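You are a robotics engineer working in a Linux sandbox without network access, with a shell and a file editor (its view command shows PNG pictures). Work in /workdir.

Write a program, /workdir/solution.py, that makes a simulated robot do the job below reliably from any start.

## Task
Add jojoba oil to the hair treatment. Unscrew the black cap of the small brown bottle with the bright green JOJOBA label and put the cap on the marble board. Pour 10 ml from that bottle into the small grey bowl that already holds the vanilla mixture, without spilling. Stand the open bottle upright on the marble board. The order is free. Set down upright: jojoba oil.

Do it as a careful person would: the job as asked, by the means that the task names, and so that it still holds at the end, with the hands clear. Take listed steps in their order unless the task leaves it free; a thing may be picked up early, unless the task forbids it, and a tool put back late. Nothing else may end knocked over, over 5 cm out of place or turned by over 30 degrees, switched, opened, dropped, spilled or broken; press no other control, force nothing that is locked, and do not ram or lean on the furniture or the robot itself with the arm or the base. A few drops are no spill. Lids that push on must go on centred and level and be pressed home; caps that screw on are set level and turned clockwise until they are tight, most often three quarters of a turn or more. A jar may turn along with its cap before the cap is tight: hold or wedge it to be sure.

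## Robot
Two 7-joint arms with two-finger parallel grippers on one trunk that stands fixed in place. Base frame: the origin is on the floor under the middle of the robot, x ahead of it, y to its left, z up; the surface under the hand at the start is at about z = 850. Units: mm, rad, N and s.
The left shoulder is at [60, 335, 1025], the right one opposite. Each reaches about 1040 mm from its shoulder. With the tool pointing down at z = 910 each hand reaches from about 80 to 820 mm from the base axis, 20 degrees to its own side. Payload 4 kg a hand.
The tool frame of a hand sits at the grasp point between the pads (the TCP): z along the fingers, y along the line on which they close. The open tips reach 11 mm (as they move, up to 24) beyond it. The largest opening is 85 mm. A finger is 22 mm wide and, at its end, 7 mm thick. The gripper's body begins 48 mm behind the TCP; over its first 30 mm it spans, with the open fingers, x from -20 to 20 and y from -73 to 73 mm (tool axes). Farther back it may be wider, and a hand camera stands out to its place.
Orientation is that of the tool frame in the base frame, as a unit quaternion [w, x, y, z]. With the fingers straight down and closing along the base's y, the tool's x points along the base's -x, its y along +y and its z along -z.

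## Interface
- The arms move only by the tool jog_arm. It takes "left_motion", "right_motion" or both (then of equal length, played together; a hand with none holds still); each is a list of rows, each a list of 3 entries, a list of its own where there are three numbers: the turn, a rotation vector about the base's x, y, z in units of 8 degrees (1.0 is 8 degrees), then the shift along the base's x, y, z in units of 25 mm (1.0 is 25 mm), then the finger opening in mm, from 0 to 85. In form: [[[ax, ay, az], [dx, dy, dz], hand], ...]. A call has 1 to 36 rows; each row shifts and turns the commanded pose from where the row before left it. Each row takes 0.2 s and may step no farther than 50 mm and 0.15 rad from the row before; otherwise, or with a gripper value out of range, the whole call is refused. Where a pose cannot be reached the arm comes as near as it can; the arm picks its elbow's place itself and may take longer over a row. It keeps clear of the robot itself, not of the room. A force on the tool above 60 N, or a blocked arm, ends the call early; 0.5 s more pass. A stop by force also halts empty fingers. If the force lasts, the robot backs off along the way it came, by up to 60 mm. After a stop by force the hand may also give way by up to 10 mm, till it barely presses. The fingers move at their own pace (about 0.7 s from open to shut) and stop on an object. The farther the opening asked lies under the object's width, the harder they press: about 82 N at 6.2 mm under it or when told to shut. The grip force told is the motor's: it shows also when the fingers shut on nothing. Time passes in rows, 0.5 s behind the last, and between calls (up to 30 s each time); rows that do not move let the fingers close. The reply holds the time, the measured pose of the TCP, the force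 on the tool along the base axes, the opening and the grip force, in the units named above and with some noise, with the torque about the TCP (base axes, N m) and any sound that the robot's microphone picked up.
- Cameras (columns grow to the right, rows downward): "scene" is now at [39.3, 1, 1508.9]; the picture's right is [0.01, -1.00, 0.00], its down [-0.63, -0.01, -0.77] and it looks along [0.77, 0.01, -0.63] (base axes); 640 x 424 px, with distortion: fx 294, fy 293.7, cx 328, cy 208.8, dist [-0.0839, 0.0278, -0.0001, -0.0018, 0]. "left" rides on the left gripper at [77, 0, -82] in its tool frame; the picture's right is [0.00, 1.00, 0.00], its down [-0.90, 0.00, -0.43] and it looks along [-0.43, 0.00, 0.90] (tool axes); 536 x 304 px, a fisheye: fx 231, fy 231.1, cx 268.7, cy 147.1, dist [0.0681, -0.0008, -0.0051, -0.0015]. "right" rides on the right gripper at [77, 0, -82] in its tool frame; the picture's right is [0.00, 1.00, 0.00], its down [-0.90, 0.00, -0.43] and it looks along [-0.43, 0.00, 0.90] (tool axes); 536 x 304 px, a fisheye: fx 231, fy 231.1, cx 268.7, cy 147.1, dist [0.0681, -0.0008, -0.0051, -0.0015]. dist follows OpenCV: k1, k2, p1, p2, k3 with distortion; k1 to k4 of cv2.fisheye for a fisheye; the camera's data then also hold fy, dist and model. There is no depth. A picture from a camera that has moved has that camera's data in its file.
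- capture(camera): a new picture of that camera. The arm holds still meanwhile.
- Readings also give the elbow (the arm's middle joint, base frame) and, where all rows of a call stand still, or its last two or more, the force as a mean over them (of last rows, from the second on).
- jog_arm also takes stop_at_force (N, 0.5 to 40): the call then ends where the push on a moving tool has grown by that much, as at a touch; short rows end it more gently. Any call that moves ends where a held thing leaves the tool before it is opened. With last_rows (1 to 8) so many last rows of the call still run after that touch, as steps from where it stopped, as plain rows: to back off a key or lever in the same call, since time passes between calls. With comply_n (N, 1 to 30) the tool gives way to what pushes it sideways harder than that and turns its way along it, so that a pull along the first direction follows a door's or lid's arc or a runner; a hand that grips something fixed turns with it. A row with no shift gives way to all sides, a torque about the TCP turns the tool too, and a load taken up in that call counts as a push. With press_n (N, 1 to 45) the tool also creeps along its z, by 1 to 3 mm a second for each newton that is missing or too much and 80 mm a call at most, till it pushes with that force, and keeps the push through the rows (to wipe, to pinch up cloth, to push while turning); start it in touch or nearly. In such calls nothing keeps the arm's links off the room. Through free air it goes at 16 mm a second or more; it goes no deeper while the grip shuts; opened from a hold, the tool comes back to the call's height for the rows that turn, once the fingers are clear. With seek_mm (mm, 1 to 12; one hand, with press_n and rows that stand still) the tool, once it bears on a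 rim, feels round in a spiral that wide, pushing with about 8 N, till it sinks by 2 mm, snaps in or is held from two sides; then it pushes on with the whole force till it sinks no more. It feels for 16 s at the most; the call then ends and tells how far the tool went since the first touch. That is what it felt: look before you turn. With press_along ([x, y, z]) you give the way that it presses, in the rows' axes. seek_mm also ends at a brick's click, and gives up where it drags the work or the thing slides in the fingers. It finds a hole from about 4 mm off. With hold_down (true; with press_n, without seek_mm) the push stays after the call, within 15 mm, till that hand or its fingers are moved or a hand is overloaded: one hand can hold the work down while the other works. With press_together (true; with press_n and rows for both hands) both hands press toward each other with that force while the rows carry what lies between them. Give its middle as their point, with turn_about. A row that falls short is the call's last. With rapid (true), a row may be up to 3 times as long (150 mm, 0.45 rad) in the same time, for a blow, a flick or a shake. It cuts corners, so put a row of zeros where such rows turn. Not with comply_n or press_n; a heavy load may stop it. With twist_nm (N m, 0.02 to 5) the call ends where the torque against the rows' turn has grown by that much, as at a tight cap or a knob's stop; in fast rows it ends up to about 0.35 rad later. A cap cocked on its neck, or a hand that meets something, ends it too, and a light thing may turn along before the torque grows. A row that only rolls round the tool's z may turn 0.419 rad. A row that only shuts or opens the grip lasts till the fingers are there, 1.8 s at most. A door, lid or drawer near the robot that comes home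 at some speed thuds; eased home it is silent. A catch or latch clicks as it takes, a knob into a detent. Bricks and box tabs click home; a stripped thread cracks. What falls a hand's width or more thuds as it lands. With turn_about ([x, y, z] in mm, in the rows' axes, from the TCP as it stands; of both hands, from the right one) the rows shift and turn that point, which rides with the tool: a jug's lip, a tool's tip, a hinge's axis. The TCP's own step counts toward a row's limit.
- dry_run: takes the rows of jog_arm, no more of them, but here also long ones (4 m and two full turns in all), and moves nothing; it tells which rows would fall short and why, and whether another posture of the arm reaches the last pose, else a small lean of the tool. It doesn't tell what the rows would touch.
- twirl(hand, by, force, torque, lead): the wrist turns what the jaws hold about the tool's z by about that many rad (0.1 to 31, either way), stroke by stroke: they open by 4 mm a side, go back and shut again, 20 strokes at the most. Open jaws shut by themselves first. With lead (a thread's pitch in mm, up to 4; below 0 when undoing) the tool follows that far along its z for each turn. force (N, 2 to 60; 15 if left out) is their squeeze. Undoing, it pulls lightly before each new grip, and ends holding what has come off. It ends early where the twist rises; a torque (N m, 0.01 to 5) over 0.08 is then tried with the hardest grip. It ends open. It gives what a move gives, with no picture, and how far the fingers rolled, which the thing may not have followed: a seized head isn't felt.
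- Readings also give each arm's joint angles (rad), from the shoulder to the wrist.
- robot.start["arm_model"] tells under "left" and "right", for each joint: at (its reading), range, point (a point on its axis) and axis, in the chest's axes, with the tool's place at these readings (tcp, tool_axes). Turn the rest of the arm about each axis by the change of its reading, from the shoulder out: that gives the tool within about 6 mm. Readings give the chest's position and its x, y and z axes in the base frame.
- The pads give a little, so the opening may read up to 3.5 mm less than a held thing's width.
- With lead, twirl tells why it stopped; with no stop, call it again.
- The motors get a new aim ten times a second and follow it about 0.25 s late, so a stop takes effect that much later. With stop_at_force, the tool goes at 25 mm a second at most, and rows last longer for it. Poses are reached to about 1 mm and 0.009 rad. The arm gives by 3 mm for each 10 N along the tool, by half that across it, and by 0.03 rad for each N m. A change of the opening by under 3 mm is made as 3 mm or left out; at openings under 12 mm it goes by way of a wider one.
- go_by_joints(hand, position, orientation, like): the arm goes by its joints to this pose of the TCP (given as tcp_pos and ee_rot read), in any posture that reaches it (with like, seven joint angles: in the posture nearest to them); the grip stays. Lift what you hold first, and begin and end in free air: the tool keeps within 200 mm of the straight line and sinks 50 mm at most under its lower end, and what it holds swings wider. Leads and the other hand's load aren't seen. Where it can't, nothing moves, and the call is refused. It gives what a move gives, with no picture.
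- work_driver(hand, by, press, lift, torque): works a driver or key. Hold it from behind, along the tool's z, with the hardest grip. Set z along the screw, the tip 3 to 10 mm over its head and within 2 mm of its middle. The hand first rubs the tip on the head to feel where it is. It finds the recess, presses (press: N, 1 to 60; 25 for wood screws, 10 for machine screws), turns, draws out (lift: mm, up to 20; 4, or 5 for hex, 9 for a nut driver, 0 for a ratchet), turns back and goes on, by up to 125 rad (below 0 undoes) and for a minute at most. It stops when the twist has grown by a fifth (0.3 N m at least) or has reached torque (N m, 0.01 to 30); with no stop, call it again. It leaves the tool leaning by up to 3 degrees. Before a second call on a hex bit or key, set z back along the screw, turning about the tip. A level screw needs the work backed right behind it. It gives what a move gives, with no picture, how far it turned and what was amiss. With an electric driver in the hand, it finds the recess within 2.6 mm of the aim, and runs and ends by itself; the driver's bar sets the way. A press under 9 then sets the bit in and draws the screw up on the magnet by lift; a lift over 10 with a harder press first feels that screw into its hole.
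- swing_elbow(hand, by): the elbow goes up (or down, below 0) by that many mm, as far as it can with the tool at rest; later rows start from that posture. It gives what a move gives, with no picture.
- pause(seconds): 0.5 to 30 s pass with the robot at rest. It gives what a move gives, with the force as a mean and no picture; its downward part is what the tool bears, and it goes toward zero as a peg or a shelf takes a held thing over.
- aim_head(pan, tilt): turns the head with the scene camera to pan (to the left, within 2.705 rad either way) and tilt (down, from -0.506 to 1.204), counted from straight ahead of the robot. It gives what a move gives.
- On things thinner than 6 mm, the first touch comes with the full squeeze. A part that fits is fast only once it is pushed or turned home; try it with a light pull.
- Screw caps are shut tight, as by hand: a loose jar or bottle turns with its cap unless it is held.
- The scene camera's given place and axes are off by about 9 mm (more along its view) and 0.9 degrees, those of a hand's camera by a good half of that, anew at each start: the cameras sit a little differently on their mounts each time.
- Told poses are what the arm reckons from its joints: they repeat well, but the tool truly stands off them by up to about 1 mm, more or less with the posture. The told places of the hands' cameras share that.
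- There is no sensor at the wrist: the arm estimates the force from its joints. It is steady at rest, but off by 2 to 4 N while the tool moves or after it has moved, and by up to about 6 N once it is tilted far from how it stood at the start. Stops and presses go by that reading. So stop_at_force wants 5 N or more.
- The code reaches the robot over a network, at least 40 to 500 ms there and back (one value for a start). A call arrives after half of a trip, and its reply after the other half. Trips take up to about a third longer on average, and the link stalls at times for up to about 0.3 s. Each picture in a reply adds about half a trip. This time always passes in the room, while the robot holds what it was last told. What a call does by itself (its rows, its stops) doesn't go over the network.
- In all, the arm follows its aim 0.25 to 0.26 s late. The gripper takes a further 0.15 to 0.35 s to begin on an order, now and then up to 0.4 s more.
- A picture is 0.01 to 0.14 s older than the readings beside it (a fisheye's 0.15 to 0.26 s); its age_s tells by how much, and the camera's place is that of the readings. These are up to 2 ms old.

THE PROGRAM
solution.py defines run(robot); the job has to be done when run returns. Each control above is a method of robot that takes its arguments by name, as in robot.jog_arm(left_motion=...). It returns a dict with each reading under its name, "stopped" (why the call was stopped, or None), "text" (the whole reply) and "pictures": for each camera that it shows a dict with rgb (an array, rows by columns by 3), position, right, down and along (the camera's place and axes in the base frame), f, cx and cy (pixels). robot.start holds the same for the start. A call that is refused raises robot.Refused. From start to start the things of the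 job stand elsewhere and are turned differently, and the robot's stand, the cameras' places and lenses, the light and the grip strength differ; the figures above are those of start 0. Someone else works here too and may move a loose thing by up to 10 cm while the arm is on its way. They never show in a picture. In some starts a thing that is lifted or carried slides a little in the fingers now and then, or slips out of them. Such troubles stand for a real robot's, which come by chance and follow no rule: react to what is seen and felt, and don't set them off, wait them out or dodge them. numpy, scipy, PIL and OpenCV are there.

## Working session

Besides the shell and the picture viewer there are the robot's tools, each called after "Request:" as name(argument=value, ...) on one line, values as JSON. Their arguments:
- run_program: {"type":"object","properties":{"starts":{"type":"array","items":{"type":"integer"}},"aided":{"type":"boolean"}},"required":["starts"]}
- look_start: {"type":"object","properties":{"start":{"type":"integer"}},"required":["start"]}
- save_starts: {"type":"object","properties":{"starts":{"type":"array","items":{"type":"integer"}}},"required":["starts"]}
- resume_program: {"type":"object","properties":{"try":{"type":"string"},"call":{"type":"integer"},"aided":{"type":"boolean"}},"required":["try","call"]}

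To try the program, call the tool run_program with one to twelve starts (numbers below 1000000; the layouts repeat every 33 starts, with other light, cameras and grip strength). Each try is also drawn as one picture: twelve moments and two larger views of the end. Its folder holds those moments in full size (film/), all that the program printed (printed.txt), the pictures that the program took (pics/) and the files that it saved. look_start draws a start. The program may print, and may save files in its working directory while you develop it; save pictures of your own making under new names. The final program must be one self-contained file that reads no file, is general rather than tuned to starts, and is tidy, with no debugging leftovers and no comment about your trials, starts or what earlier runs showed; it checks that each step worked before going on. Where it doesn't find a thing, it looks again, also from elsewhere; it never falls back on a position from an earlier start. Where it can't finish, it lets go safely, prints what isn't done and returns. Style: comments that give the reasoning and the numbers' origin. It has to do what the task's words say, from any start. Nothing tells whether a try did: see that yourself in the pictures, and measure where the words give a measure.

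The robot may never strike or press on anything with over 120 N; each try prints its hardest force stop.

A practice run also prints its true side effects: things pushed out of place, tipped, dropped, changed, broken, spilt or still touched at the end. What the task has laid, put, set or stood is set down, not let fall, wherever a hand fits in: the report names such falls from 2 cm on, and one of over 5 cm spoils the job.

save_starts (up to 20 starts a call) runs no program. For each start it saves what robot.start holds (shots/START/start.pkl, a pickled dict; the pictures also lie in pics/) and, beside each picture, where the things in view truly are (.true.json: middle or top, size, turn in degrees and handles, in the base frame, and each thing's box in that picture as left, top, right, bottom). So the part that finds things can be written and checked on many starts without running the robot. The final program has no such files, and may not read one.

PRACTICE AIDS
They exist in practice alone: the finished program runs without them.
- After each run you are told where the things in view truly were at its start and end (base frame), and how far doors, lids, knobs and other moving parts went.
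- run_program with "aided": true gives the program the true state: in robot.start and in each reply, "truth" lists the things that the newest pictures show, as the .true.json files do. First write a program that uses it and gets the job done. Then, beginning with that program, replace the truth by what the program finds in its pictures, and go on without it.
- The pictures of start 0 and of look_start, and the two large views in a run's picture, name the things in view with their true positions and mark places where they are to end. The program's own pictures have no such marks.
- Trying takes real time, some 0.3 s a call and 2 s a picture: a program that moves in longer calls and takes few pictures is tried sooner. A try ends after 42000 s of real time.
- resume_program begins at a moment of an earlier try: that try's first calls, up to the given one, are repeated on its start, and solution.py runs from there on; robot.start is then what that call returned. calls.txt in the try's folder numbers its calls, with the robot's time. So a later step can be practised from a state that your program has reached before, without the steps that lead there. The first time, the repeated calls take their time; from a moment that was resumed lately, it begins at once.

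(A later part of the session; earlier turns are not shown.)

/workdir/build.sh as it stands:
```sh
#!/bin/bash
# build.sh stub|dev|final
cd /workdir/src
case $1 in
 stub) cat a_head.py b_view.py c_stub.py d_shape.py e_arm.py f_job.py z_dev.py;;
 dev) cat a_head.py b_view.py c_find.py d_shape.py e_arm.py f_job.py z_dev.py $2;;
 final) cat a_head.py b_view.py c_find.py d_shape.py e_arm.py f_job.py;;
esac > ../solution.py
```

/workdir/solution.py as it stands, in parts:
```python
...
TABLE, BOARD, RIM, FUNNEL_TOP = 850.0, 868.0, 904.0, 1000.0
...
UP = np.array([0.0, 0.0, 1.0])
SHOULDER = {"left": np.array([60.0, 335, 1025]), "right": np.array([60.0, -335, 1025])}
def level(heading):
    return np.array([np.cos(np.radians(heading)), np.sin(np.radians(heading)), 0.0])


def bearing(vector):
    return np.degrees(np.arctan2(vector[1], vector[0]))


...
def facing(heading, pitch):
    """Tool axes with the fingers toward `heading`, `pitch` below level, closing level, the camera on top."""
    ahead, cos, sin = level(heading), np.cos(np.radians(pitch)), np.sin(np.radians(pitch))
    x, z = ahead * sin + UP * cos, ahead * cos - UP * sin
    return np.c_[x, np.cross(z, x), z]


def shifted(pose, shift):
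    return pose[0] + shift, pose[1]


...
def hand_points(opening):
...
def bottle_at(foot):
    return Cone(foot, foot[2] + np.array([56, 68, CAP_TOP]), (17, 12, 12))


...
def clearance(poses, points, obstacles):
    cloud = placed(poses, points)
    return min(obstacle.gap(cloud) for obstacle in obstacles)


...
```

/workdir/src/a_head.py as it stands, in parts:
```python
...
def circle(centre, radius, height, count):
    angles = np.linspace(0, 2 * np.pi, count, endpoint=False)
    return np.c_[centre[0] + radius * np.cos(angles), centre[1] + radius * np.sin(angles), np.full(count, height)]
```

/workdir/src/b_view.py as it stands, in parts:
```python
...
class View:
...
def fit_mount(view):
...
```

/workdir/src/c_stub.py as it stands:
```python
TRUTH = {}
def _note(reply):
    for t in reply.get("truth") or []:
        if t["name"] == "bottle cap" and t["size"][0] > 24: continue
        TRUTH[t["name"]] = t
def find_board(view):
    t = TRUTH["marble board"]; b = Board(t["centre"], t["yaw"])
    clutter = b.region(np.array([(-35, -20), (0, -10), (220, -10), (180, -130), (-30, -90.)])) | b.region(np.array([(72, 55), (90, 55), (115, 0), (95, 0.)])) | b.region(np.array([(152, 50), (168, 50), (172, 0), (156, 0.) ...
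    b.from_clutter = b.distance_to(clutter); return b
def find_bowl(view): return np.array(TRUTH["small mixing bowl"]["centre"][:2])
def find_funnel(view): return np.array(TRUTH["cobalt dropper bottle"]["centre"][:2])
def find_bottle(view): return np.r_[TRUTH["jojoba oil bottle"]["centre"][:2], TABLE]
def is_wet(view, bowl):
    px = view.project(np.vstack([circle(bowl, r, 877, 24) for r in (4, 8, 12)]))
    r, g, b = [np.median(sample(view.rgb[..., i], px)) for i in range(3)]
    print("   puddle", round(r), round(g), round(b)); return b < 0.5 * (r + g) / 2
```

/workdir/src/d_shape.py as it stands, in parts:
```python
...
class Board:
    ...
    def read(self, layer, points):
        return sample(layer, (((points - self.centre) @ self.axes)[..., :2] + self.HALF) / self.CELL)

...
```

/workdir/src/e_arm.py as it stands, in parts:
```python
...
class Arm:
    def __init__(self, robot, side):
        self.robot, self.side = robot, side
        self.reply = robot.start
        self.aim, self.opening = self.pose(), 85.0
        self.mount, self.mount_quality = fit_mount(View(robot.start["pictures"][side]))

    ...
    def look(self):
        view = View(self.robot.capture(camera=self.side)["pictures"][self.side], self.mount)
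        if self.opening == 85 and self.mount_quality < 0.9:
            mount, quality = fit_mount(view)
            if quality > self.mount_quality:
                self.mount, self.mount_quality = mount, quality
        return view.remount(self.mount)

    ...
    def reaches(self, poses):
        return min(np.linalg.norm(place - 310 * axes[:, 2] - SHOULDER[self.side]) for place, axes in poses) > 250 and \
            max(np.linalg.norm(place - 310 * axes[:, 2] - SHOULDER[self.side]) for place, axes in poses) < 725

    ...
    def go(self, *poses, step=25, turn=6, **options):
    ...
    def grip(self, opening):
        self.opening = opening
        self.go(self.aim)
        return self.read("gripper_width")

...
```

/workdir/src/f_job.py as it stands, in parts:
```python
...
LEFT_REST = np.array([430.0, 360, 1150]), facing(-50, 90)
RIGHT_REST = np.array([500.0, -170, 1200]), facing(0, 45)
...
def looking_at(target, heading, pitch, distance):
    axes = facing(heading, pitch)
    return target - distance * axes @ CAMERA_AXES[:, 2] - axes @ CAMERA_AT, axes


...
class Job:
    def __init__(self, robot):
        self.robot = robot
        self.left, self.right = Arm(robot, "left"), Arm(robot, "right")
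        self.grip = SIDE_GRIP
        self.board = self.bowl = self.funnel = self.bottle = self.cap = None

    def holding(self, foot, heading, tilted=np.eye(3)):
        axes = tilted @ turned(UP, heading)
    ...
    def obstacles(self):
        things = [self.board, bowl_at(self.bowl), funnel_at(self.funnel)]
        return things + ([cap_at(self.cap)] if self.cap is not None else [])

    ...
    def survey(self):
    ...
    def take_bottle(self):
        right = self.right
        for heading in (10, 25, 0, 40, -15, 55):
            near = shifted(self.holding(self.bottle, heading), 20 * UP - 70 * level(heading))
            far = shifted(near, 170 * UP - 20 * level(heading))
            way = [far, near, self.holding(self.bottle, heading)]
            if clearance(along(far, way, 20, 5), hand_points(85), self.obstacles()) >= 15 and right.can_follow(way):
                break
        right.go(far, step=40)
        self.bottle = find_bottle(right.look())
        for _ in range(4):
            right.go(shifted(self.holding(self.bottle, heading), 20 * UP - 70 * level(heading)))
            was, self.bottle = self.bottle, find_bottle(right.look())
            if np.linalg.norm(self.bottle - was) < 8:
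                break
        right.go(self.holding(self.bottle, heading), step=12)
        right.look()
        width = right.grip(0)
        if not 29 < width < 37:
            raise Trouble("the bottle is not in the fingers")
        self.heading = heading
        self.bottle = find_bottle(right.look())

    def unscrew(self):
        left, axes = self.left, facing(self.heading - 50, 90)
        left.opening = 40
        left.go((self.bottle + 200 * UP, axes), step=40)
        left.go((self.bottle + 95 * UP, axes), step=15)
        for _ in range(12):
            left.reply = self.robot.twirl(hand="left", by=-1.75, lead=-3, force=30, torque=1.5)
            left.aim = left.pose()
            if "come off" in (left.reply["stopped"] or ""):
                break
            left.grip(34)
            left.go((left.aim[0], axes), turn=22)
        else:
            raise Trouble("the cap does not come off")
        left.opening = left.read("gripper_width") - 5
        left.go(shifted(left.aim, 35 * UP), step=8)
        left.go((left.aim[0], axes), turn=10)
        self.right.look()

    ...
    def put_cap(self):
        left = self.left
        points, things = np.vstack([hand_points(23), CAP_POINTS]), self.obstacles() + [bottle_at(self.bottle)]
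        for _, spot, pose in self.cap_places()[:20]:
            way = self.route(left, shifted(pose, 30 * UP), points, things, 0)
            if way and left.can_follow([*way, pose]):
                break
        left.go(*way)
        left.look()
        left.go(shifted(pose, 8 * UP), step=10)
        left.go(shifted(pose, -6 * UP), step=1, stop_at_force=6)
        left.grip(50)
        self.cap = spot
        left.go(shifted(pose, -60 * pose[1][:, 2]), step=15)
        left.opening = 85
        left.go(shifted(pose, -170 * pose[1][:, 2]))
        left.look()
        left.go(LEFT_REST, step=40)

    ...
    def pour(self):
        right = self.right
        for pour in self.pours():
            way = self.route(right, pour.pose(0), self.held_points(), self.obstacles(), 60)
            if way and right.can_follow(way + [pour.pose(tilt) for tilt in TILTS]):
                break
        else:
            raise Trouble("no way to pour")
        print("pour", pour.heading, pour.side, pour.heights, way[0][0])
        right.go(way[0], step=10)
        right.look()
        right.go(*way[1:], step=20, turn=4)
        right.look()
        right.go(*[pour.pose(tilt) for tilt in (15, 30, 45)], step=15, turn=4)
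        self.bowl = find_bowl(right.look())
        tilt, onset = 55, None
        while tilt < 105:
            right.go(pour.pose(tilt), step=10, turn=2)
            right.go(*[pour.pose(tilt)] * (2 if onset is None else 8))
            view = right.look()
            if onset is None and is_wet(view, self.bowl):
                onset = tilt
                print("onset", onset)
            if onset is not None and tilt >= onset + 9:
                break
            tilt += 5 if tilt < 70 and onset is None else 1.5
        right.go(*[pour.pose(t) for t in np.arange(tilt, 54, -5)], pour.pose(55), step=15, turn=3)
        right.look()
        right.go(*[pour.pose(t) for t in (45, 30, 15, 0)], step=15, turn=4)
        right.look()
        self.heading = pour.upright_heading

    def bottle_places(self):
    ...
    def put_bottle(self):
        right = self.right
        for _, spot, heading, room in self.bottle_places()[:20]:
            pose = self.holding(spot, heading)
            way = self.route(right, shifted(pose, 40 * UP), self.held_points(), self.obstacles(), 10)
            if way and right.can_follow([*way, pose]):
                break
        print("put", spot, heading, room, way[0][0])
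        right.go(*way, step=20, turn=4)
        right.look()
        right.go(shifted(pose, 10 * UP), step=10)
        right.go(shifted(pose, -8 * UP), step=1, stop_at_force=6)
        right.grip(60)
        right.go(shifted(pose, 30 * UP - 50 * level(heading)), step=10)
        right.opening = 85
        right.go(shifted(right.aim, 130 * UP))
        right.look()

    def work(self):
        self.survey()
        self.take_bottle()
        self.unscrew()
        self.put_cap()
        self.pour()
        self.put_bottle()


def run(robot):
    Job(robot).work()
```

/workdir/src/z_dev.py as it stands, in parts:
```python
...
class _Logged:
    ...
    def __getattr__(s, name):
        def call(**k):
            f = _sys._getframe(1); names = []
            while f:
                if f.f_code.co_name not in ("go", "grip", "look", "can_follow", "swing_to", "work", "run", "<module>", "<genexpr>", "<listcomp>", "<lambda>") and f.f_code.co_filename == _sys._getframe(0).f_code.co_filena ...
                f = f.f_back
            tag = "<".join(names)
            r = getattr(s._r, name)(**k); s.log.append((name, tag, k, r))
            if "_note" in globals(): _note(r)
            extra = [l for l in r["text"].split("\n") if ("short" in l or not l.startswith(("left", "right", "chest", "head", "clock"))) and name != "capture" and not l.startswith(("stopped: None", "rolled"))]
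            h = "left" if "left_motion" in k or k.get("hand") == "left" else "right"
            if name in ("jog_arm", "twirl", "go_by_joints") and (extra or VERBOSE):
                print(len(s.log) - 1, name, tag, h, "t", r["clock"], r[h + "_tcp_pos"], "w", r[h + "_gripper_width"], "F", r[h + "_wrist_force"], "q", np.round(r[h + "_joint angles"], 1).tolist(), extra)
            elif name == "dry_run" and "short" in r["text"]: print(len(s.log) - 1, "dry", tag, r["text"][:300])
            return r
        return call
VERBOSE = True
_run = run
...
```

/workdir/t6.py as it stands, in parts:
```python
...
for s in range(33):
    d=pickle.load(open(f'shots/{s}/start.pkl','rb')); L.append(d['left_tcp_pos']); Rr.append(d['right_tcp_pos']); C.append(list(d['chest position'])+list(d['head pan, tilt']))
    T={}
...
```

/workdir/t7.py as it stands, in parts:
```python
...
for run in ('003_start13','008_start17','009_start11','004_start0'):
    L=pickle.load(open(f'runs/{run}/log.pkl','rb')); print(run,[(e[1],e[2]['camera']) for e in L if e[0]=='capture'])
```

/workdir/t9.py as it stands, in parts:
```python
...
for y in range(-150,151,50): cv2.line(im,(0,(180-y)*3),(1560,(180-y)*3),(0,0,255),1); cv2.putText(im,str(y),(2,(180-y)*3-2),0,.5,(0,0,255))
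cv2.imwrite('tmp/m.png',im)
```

View /workdir/runs/011_start14/film.png

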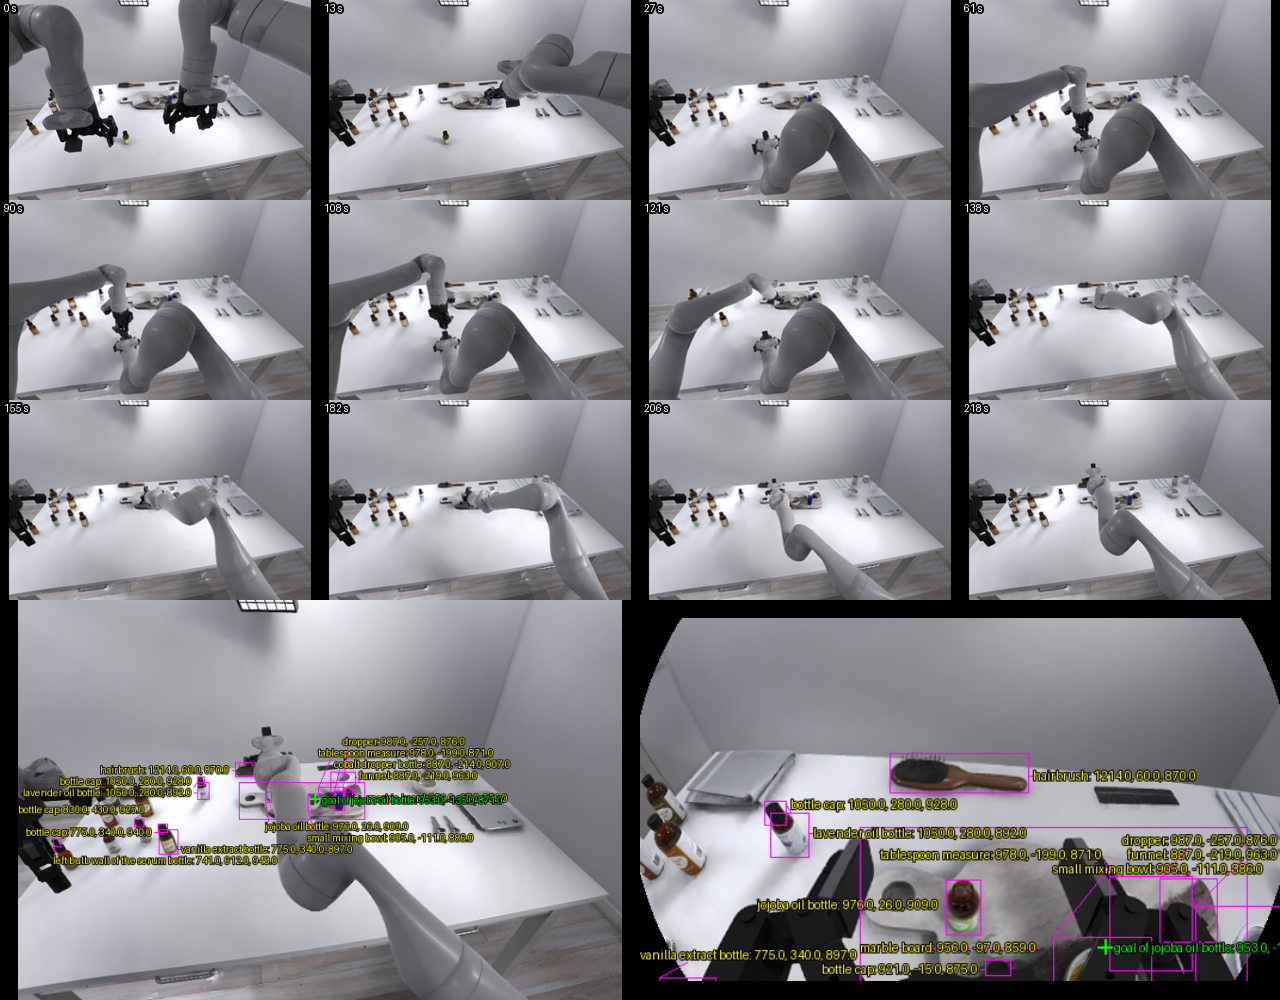

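```bash
cd /workdir; cut -c1-210 runs/011_start14/printed.txt | head -48; grep -h "onset" runs/011_*/printed.txt; grep -h puddle runs/011_start1/printed.txt | tr '\n' ' '; sed -i 's/^VERBOSE = True/VERBOSE = False/' src/z_dev.py
```

```text
1 jog_arm survey:376 left t 4.4 [430.1, 360.3, 1149.4] w 85.0 F [-1.3, -1.1, 2.5] q [0.2, 0.1, 0.3, 1.4, -0.0, 1.6, 1.0] []
2 go_by_joints survey:377 right t 13.0 [500.1, -170.1, 1199.5] w 85.0 F [-1.6, -0.9, 1.6] q [0.6, -0.1, 0.0, 1.8, -2.6, -0.9, 2.3] []
5 jog_arm survey:382 right t 17.1 [855.5, -110.2, 1124.2] w 85.0 F [-1.0, -1.0, 3.1] q [0.2, 0.9, -0.5, 0.5, -2.6, -1.1, 2.8] []
8 jog_arm take_bottle:395 right t 21.4 [503.4, 62.9, 1077.1] w 85.0 F [-2.6, -1.5, 1.5] q [1.1, 0.4, -0.1, 2.0, -1.4, -0.9, 0.8] []
10 jog_arm take_bottle:398 right t 24.0 [523.5, 66.2, 907.2] w 85.0 F [-1.3, -2.8, 3.4] q [1.0, 0.8, -0.1, 2.1, -1.0, -1.1, 0.3] []
12 jog_arm take_bottle:402 right t 26.6 [591.9, 78.5, 886.6] w 85.0 F [-1.1, -1.2, 1.7] q [0.9, 0.9, -0.0, 1.9, -0.9, -1.0, 0.3] []
14 jog_arm take_bottle:404 right t 29.2 [591.8, 78.5, 886.7] w 32.9 F [-1.2, -1.3, 1.8] q [0.9, 0.9, -0.0, 1.9, -0.9, -1.0, 0.3] []
16 jog_arm unscrew:413 left t 33.0 [600.1, 80.0, 1050.9] w 40.2 F [-0.3, 0.2, 0.9] q [0.5, 0.7, 0.2, 0.8, -0.2, 1.7, 0.3] []
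17 jog_arm unscrew:414 left t 35.2 [599.9, 80.3, 945.3] w 40.2 F [-2.0, 0.2, 2.1] q [0.5, 0.8, 0.3, 1.1, -0.2, 1.3, 0.4] []
18 twirl unscrew:416 left t 47.0 [599.5, 78.4, 945.9] w 32.9 F [-0.3, 1.0, 1.1] q [0.7, 0.8, 0.6, 1.1, -0.4, 1.4, -1.2] ['fingers rolled: -1.745', 'strokes: 2']
19 jog_arm unscrew:420 left t 48.0 [599.5, 78.5, 945.8] w 32.9 F [-0.3, 1.0, 1.1] q [0.7, 0.8, 0.6, 1.1, -0.4, 1.4, -1.2] []
20 jog_arm unscrew:421 left t 50.2 [599.4, 78.9, 946.0] w 32.9 F [-1.4, 1.3, 0.9] q [0.1, 0.9, -0.7, 1.0, 0.5, 1.4, -0.0] []
21 twirl unscrew:416 left t 61.4 [600.5, 80.5, 947.0] w 32.9 F [0.1, 1.1, 1.4] q [0.3, 0.8, -0.3, 1.0, 0.2, 1.3, -1.6] ['fingers rolled: -1.745', 'strokes: 2']
22 jog_arm unscrew:420 left t 62.3 [600.5, 80.5, 946.9] w 32.9 F [0.1, 1.0, 1.4] q [0.3, 0.8, -0.3, 1.0, 0.2, 1.3, -1.6] []
23 jog_arm unscrew:421 left t 64.5 [600.9, 81.2, 947.0] w 33.2 F [-0.7, -1.0, 2.1] q [0.0, 1.0, -1.1, 1.0, 0.9, 1.5, -0.2] []
24 twirl unscrew:416 left t 75.7 [600.5, 81.1, 948.2] w 33.9 F [0.4, 0.3, 2.0] q [0.1, 0.9, -0.7, 1.0, 0.5, 1.4, -1.8] ['fingers rolled: -1.745', 'strokes: 2']
25 jog_arm unscrew:420 left t 76.7 [600.5, 81.1, 948.1] w 33.9 F [0.4, 0.3, 2.0] q [0.1, 0.9, -0.7, 1.0, 0.5, 1.4, -1.8] []
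26 jog_arm unscrew:421 left t 79.2 [600.7, 81.1, 948.3] w 33.9 F [-1.4, 0.2, 0.2] q [0.0, 1.0, -1.1, 1.0, 0.8, 1.5, -0.2] []
27 twirl unscrew:416 left t 90.4 [600.1, 81.1, 949.8] w 32.9 F [-2.0, 0.2, 0.1] q [0.1, 0.9, -0.7, 1.0, 0.5, 1.4, -1.8] ['fingers rolled: -1.745', 'strokes: 2']
28 jog_arm unscrew:420 left t 91.4 [600.1, 81.1, 949.7] w 32.9 F [-2.1, 0.2, 0.2] q [0.1, 0.9, -0.7, 1.0, 0.5, 1.4, -1.8] []
29 jog_arm unscrew:421 left t 93.8 [600.5, 81.3, 949.6] w 32.9 F [-2.0, 0.0, 1.7] q [0.0, 1.0, -1.1, 1.0, 0.8, 1.5, -0.2] []
30 twirl unscrew:416 left t 102.4 [600.3, 81.4, 954.6] w 22.8 F [-0.7, -1.8, 1.4] q [0.1, 0.8, -0.7, 1.0, 0.5, 1.4, -1.8] ['fingers rolled: -1.745', 'strokes: 2', 'stopped: it has come off its thread and is sti
31 jog_arm unscrew:425 left t 104.1 [600.1, 81.2, 990.0] w 22.8 F [-1.6, -1.6, 0.9] q [0.2, 0.8, -0.7, 0.9, 0.5, 1.5, -1.7] []
32 jog_arm unscrew:426 left t 107.1 [600.5, 81.3, 989.6] w 22.4 F [-0.6, -0.7, 1.1] q [0.1, 0.9, -1.0, 0.9, 0.7, 1.6, -0.1] []
35 jog_arm put_cap:449 left t 111.7 [904.7, -4.4, 924.1] w 22.4 F [-0.9, 0.5, 1.1] q [0.3, 1.3, -0.9, 0.4, 1.0, 0.9, -0.2] []
37 jog_arm put_cap:451 left t 113.7 [904.8, -4.0, 902.4] w 22.4 F [-1.0, -0.3, 1.8] q [0.2, 1.3, -0.9, 0.4, 1.0, 0.9, -0.2] []
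38 jog_arm put_cap:452 left t 117.3 [904.7, -4.7, 893.8] w 22.4 F [-3.6, 0.6, 6.4] q [0.2, 1.3, -0.9, 0.4, 1.0, 0.8, -0.2] []
39 jog_arm put_cap:453 left t 119.3 [904.7, -4.6, 893.7] w 50.0 F [-1.4, -0.1, 1.5] q [0.2, 1.3, -0.9, 0.4, 1.0, 0.8, -0.3] []
40 jog_arm put_cap:455 left t 121.1 [868.3, 10.0, 940.1] w 50.0 F [-1.2, -0.3, 0.9] q [0.2, 1.1, -0.8, 0.7, 1.0, 0.8, -0.4] []
41 jog_arm put_cap:457 left t 123.0 [803.1, 36.6, 1025.3] w 85.0 F [0.5, 1.0, 0.8] q [0.0, 0.9, -0.9, 1.0, 1.0, 0.8, -0.5] []
43 jog_arm put_cap:459 left t 126.8 [429.6, 359.8, 1150.0] w 85.0 F [-0.2, -0.8, 1.9] q [-1.0, 0.5, -1.5, 1.4, 0.5, 1.7, 0.5] []
pour -31.21362769962298 -65 [90. 90. 84. 68. 58. 50. 42. 30. 24. 22.] [592.59666737  78.69459271 946.73616115]
45 jog_arm pour:490 right t 129.4 [592.6, 79.8, 951.5] w 32.9 F [-2.3, -1.3, 1.0] q [1.0, 0.7, -0.0, 1.9, -1.0, -0.9, 0.4] []
47 jog_arm pour:492 right t 134.7 [899.9, -91.7, 953.0] w 31.8 F [-0.9, 0.1, 2.1] q [0.6, 1.3, 0.0, 0.6, -1.8, -1.1, 1.4] []
49 jog_arm pour:494 right t 138.3 [902.3, -63.1, 951.7] w 31.8 F [-0.9, -1.3, 1.2] q [0.4, 1.1, -0.1, 0.9, -1.9, -0.6, 0.8] []
51 jog_arm pour:498 right t 140.5 [903.7, -58.9, 948.6] w 31.8 F [-3.3, 0.2, 0.4] q [0.4, 1.0, -0.1, 1.0, -1.9, -0.5, 0.6] []
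52 jog_arm pour:499 right t 141.7 [903.6, -59.3, 948.0] w 31.8 F [-3.0, -0.3, 0.5] q [0.4, 1.0, -0.1, 1.0, -1.9, -0.5, 0.6] []
   puddle 96 92 76
54 jog_arm pour:498 right t 143.5 [903.7, -58.3, 947.7] w 31.8 F [-0.6, 0.3, 0.1] q [0.4, 1.0, -0.0, 1.0, -1.8, -0.4, 0.5] []
55 jog_arm pour:499 right t 144.7 [903.7, -57.4, 948.1] w 31.8 F [-1.6, -2.1, 0.2] q [0.4, 1.0, -0.0, 1.0, -1.8, -0.4, 0.5] []
   puddle 98 94 78
57 jog_arm pour:498 right t 146.4 [903.7, -56.5, 947.8] w 31.8 F [-1.9, -2.0, 0.1] q [0.4, 1.0, 0.0, 1.1, -1.8, -0.3, 0.3] []
58 jog_arm pour:499 right t 147.6 [903.7, -56.6, 947.4] w 31.8 F [-1.8, -1.9, 0.1] q [0.4, 1.0, 0.0, 1.1, -1.8, -0.3, 0.3] []
   puddle 105 100 84
60 jog_arm pour:498 right t 149.4 [903.4, -55.5, 948.1] w 31.8 F [-1.3, -1.7, 0.7] q [0.4, 1.0, 0.1, 1.1, -1.7, -0.2, 0.1] []
61 jog_arm pour:499 right t 150.7 [903.6, -55.8, 947.8] w 31.8 F [-1.2, -1.7, 0.6] q [0.4, 1.0, 0.1, 1.1, -1.7, -0.2, 0.1] []
   puddle 102 97 81
63 jog_arm pour:498 right t 152.2 [902.9, -56.2, 947.7] w 31.8 F [-1.7, -0.4, -0.8] q [0.5, 1.0, 0.2, 1.1, -1.7, -0.2, 0.0] []
onset 82.0
onset 80.5
   puddle 94 85 69    puddle 94 85 69    puddle 73 67 54    puddle 80 73 59    puddle 79 72 58    puddle 118 109 90    puddle 137 128 108    puddle 130 120 102    puddle 154 146 124    puddle 165 153 132    puddle 103 92 79    puddle 58 25 12 
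```

```bash
cd /workdir && cat > dv.py <<'E'
import pickle,numpy as np,cv2,functools,glob,json
exec(open('src/a_head.py').read()); exec(open('src/b_view.py').read())
@functools.lru_cache(None)
def load(run): return pickle.load(open(f'runs/{run}/log.pkl','rb'))
@functools.lru_cache(None)
def mount(run,h): return fit_mount(View(load(run)[0][3]['pictures'][h]))[0] if h!='scene' else np.zeros(6)
def frames(run,cam='right',pref=''):
    out=[]; last=None; T={}
    for i,(name,tag,k,r) in enumerate(load(run)):
        if 'left_tcp_pos' in r: last=r
        for t in r.get('truth') or []:
            if t['name']=='bottle cap' and (t['size'][0]>24 or t['centre'][1]>250): continue
            T[t['name']]=t
        if name=='capture' and k['camera']==cam and tag.startswith(pref):
            v=View(r['pictures'][cam],mount(run,cam)); v.i,v.tag,v.last,v.T,v.run=i,tag,last,dict(T),run; v.fresh=[t['name'] for t in r.get('truth') or []]; out.append(v)
    return out
def bgr(v,g=1): return (255*(v.rgb/255)**g).astype(np.uint8)[:,:,::-1].copy()
def sheet(ims,cols,out='tmp/m.png'):
    h=max(i.shape[0] for i in ims);w=max(i.shape[1] for i in ims);rows=(len(ims)+cols-1)//cols
    M=np.zeros((rows*h,cols*w,3),np.uint8)
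    for k,i in enumerate(ims): M[k//cols*h:k//cols*h+i.shape[0],k%cols*w:k%cols*w+i.shape[1]]=i
    cv2.imwrite(out,M)
def label(im,t): cv2.putText(im,str(t),(4,14),0,.45,(0,0,255),1); return im
def dots(im,uv,c=(0,0,255),s=1,o=(0,0)):
    for u in np.reshape(uv,(-1,2)):
        if np.isfinite(u).all() and abs(u).max()<5000: cv2.circle(im,(int((u[0]-o[0]+.5)*s),int((u[1]-o[1]+.5)*s)),1,c,-1)
    return im
def inhand(v):
    t=v.T['jojoba oil bottle']; return ((np.array(t['centre'])-v.tool[0])@v.tool[1]).round(1),t['tilt']
E
cat > t12.py <<'E'
from dv import *
ims=[]
for run in('011_start14','011_start1'):
    F=[v for v in frames(run) if v.last['right_gripper_width']<40]
    for v in F: print(run[4:],v.i,v.tag,*inhand(v),v.last['right_gripper_width'],v.last['right_elbow'][2]) if v in F[:6]+F[-3:] else 0
    ims+=[label(cv2.resize(bgr(v,.8)[100:304,170:370],None,fx=1.5,fy=1.5),f'{v.i} {v.tag}') for v in F[:5]+F[-1:]]
sheet(ims,6)
L=load('011_start12'); print(L[-1][3]['text']); print([(l[0],l[3].get('right_tcp_pos')) for l in L[-3:]])
E
python3 t12.py
```

```text
start14 15 take_bottle:408 [ 6.1 -0.1  5.3] 0 32.9 1288.8
start14 33 unscrew:427 [ 5.6 -0.2  5.6] 0 32.9 1291.7
start14 46 pour:491 [6.  0.5 6.2] 0 32.9 1334.0
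start14 48 pour:493 [5.5 0.6 4.9] 0 31.8 1144.1
start14 50 pour:495 [5.8 0.9 5.6] 45 31.8 1228.8
start14 53 pour:500 [6.1 0.5 5. ] 55 31.8 1241.0
start14 103 pour:508 [ 4.6  0.5 -2.2] 55 31.5 1157.1
start14 105 pour:510 [ 4.   0.2 -1.5] 1 31.5 1042.1
start14 108 put_bottle:534 [ 3.5  0.1 -2.6] 1 31.5 1096.9
start1 15 take_bottle:408 [ 6.8 -0.6  5.7] 0 32.9 1288.1
start1 33 unscrew:427 [ 6.8 -0.2  5.8] 0 32.9 1290.9
start1 46 pour:491 [ 6.9 -0.6  6. ] 0 32.9 1334.0
start1 48 pour:493 [ 6.3 -0.1  5.3] 0 31.9 1325.1
start1 50 pour:495 [ 6.8 -0.5  6. ] 45 31.9 1377.1
start1 53 pour:500 [ 7.3 -0.1  5.7] 55 31.9 1380.1
start1 106 pour:508 [ 6.3 -0.3  4.1] 55 31.5 1380.0
start1 108 pour:510 [ 5.3 -0.1  4.1] 0 31.5 1324.0
start1 111 put_bottle:534 [ 6.  -0.2  3.8] 0 31.5 1366.0
clock: 125.3
left_tcp_pos: [429.8, 360.0, 1151.0]
left_ee_rot: [0.002, 0.907, -0.42, 0.0]
left_wrist_force: [-0.5, -2.3, 1.7]
left_wrist_torque: [0.39, 0.02, -0.02]
left_gripper_width: 85.2
left_grasp_force: 0.1
left_joint angles: [-0.977, 0.609, -1.721, 1.347, 0.623, 1.838, 0.283]
left_elbow: [181.0, 533.2, 1372.9]
right_tcp_pos: [541.1, 128.6, 966.5]
right_ee_rot: [-0.052, 0.816, 0.071, 0.572]
right_wrist_force: [-0.1, 3.4, 1.0]
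right_wrist_torque: [-0.19, 0.44, -0.4]
right_gripper_width: 0.0
right_grasp_force: 51.6
right_joint angles: [1.356, 0.752, 0.351, 1.848, -1.262, -0.744, 0.469]
right_elbow: [126.9, -48.9, 1330.0]
right joints allow a turn about the tool's z of: [3.665, -2.618]
chest position: [-0.2, -0.1, 1024.8]
chest axes: [[1.0, 0.0, 0.0], [0.0, 1.0, 0.0], [0.0, 0.0, 1.0]]
head pan, tilt: [0.185, 0.703]
stopped in row 9 (right hand): the held thing left the tool; the commanded pose is now the measured one
[('jog_arm', [542.0, 129.2, 889.4]), ('dry_run', None), ('jog_arm', [541.1, 128.6, 966.5])]
```

View /workdir/tmp/m.png

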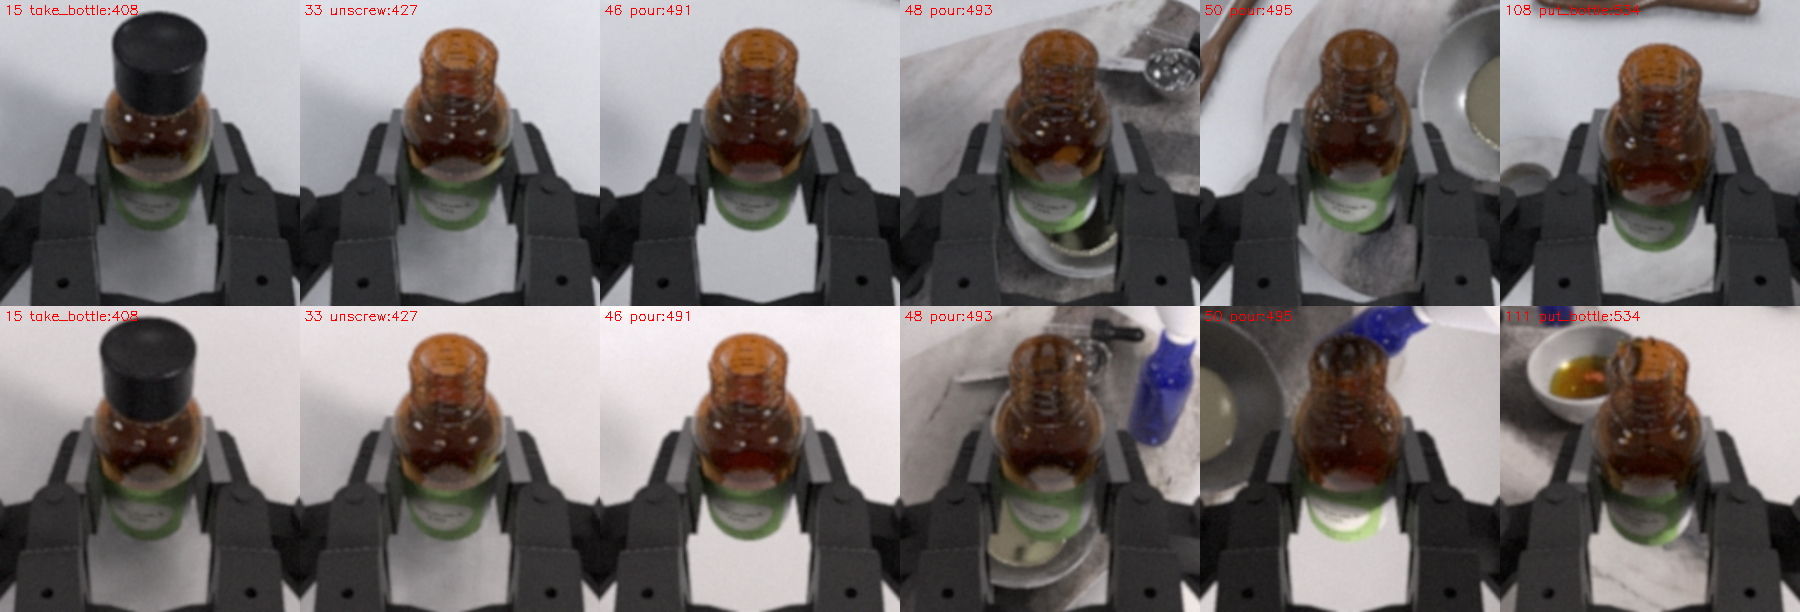

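```bash
cd /workdir && python3 - <<'E'
from dv import *
print([(v.i,float(inhand(v)[0][2]),v.last['right_gripper_width']) for v in frames('011_start14') if v.last['right_gripper_width']<40])
s=open('src/f_job.py').read()
a=s.index("    def work(self):")
s=s[:a]+'''    def let_go_of_bottle(self):
        right = self.right
        pose = right.aim
        right.grip(60)
        right.holds = False
        right.go(shifted(pose, 30 * UP - 50 * level(bearing(pose[1][:, 2]))), step=10)
        right.opening = 85
        right.go(shifted(right.aim, 130 * UP))

    def take_cap(self):
        left = self.left
        if self.right.holds:
            self.right.look()
            self.let_go_of_bottle()
            self.right.look()
        self.right.go(RIGHT_REST, step=40)
        self.right.look()
        self.robot.capture(camera="scene")
        left.go(looking_at(self.bottle, -40, 70, 300), step=40)
        view = left.look()
        cap, self.bottle = find_cap(view), find_bottle(view)
        print("cap at", cap, TRUTH["bottle cap"])
        if cap[2] > BOARD + 20:
            self.opened = False
            left.go(LEFT_REST, step=40)
            return
        things, plans = self.obstacles() + [bottle_at(self.bottle)], []
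        for pitch in (90, 75, 60):
            for aside in range(-90, 91, 15):
                axes = facing(bearing(cap - SHOULDER["left"]) + aside, pitch)
                pose = cap - 26 * axes[:, 2] + 11.3 * np.cos(np.radians(pitch)) * UP, axes
                if left.reaches([pose, shifted(pose, 30 * UP)]):
                    plans.append((min(clearance([pose], hand_points(45), things), 20) + 0.3 * pitch - 0.05 * abs(aside), pose))
        pose = max(plans, key=lambda plan: plan[0])[1]
        left.go(shifted(pose, -120 * pose[1][:, 2]))
        left.look()
        left.opening = 45
        left.go(shifted(pose, -40 * pose[1][:, 2]))
        left.go(pose, step=8)
        print("cap width", left.grip(0))
        left.holds = True
        left.go(shifted(pose, 40 * UP), step=8)

    def regroup(self):
        for arm, rest in ((self.left, LEFT_REST), (self.right, RIGHT_REST)):
            if arm.holds and arm.read("gripper_width") < 8:
                arm.holds = False
                arm.look()
                arm.grip(85)
                arm.look()
                arm.go(shifted(arm.aim, -50 * arm.aim[1][:, 2] + 100 * UP))
                view = arm.look()
                if arm is self.left:
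                    arm.go(rest, step=40)
                else:
                    self.bottle = find_bottle(view)

    def next_step(self):
        if self.opened and self.cap is None:
            return self.put_cap if self.left.holds else self.take_cap
        if self.stood:
            return None
        if not self.right.holds:
            return self.take_bottle
        return self.unscrew if not self.opened else self.pour if not self.dosed else self.put_bottle

    def work(self):
        self.survey()
        for _ in range(14):
            step = self.next_step()
            if step is None:
                break
            try:
                step()
            except Trouble as trouble:
                print(step.__name__, trouble)
                self.regroup()
        self.right.go(looking_at(self.board.centre, bearing(self.board.centre - SHOULDER["right"]) / 2, 50, 380), step=40)
        self.right.look()


def run(robot):
    Job(robot).work()
'''
s=s.replace("self.bottle = self.cap = None\n","self.bottle = self.cap = None\n        self.opened = self.dosed = self.stood = False\n")
s=s.replace("        self.heading = heading\n","        self.heading, right.holds = heading, True\n")
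s=s.replace('''        left.opening = left.read("gripper_width") - 5\n''','''        left.opening, left.holds, self.opened = left.read("gripper_width") - 5, True, True\n''')
s=s.replace("        self.cap = spot\n","        self.cap, left.holds = spot, False\n")
s=s.replace("        self.heading = pour.upright_heading\n","        self.dosed = True\n")
s=s.replace('''        right.grip(60)
        right.go(shifted(pose, 30 * UP - 50 * level(heading)), step=10)
        right.opening = 85
        right.go(shifted(right.aim, 130 * UP))
        right.look()
''','''        self.let_go_of_bottle()
        right.look()
        self.stood = True
''')
s=s.replace("""        print("pour", pour.heading, pour.side, pour.heights, way[0][0])\n""","""        print("pour", round(pour.heading), pour.side)\n""").replace("""        print("put", spot, heading, room, way[0][0])\n""","")
s=s.replace("tilt += 5 if tilt < 70 and onset is None else 1.5","tilt += 5 if tilt < 70 and onset is None else 1.5").replace("tilt, onset = 55, None","tilt, onset = 60, None")
open('src/f_job.py','w').write(s)
s=open('src/e_arm.py').read()
s=s.replace("self.aim, self.opening = self.pose(), 85.0","self.aim, self.opening, self.holds = self.pose(), 85.0, False"); open('src/e_arm.py','w').write(s)
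s=open('src/c_stub.py').read()
s=s.replace('''print("   puddle", round(r), round(g), round(b)); ''','').replace('''and t["size"][0] > 24: continue''','''and (max(t["size"]) > 24 or t["centre"][1] > 260): continue''')
s=s.replace('''def is_wet''','''def find_cap(view): return np.r_[TRUTH["bottle cap"]["centre"][:2], TRUTH["bottle cap"]["foot_top_z"][0]]
def is_wet''').replace('["centre"][:2], TABLE]','["centre"][:2], TABLE if TRUTH["jojoba oil bottle"]["foot_top_z"][0] < 862 else BOARD]')
open('src/c_stub.py','w').write(s)
s=open('src/z_dev.py').read()
s=s.replace('not l.startswith(("stopped: None", "rolled"))','not l.startswith(("stopped: None", "fingers rolled", "strokes", "stopped: it has come off")) and "as much as was asked" not in l')
s=s.replace('''"F", r[h + "_wrist_force"], "q", np.round(r[h + "_joint angles"], 1).tolist(), extra)''','''"q", np.round(r[h + "_joint angles"], 1).tolist(), str(extra)[:150])''')
open('src/z_dev.py','w').write(s)
E
grep -h '"bottle cap"' -A12 shots/0/pics/000_scene.true.json | tr -d ' \n' | cut -c1-400; ./build.sh stub; python3 -m py_compile solution.py
```

```text
[(15, 5.3, 32.9), (33, 5.6, 32.9), (46, 6.2, 32.9), (48, 4.9, 31.8), (50, 5.6, 31.8), (53, 5.0, 31.8), (56, 4.8, 31.8), (59, 5.4, 31.8), (62, 5.3, 31.8), (65, 4.8, 31.8), (68, 5.5, 31.8), (71, 4.8, 31.8), (74, 5.2, 31.8), (77, 4.6, 31.8), (80, 4.4, 31.8), (83, 4.9, 31.8), (86, 5.2, 31.8), (89, 4.8, 31.8), (92, 4.6, 31.8), (95, 4.7, 31.8), (98, 5.3, 31.8), (101, 4.9, 31.8), (103, -2.2, 31.5), (105, -1.5, 31.5), (108, -2.6, 31.5)]
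{"time_s":0.0,"things":[{"name":"jojobaoilbottle","centre":[500.0,130.0,891.0],"size":[34.0,34.0,82.0],"yaw":-90.0,"tilt":0,"foot_top_z":[850.0,932.0],"box":[276,270,291,291]},{"name":"marbleboard","centre":[781.0,-185.0,859.0],"size":[462.0,289.0,18.0],"yaw":-102.0,"tilt":0,"foot_top_z":[850.0,868.0],"box":[326,187,460,258]},{"name":"smallmixingbowl","centre":[728.0,-178.0,886.0],"size":[75.0,73.
```

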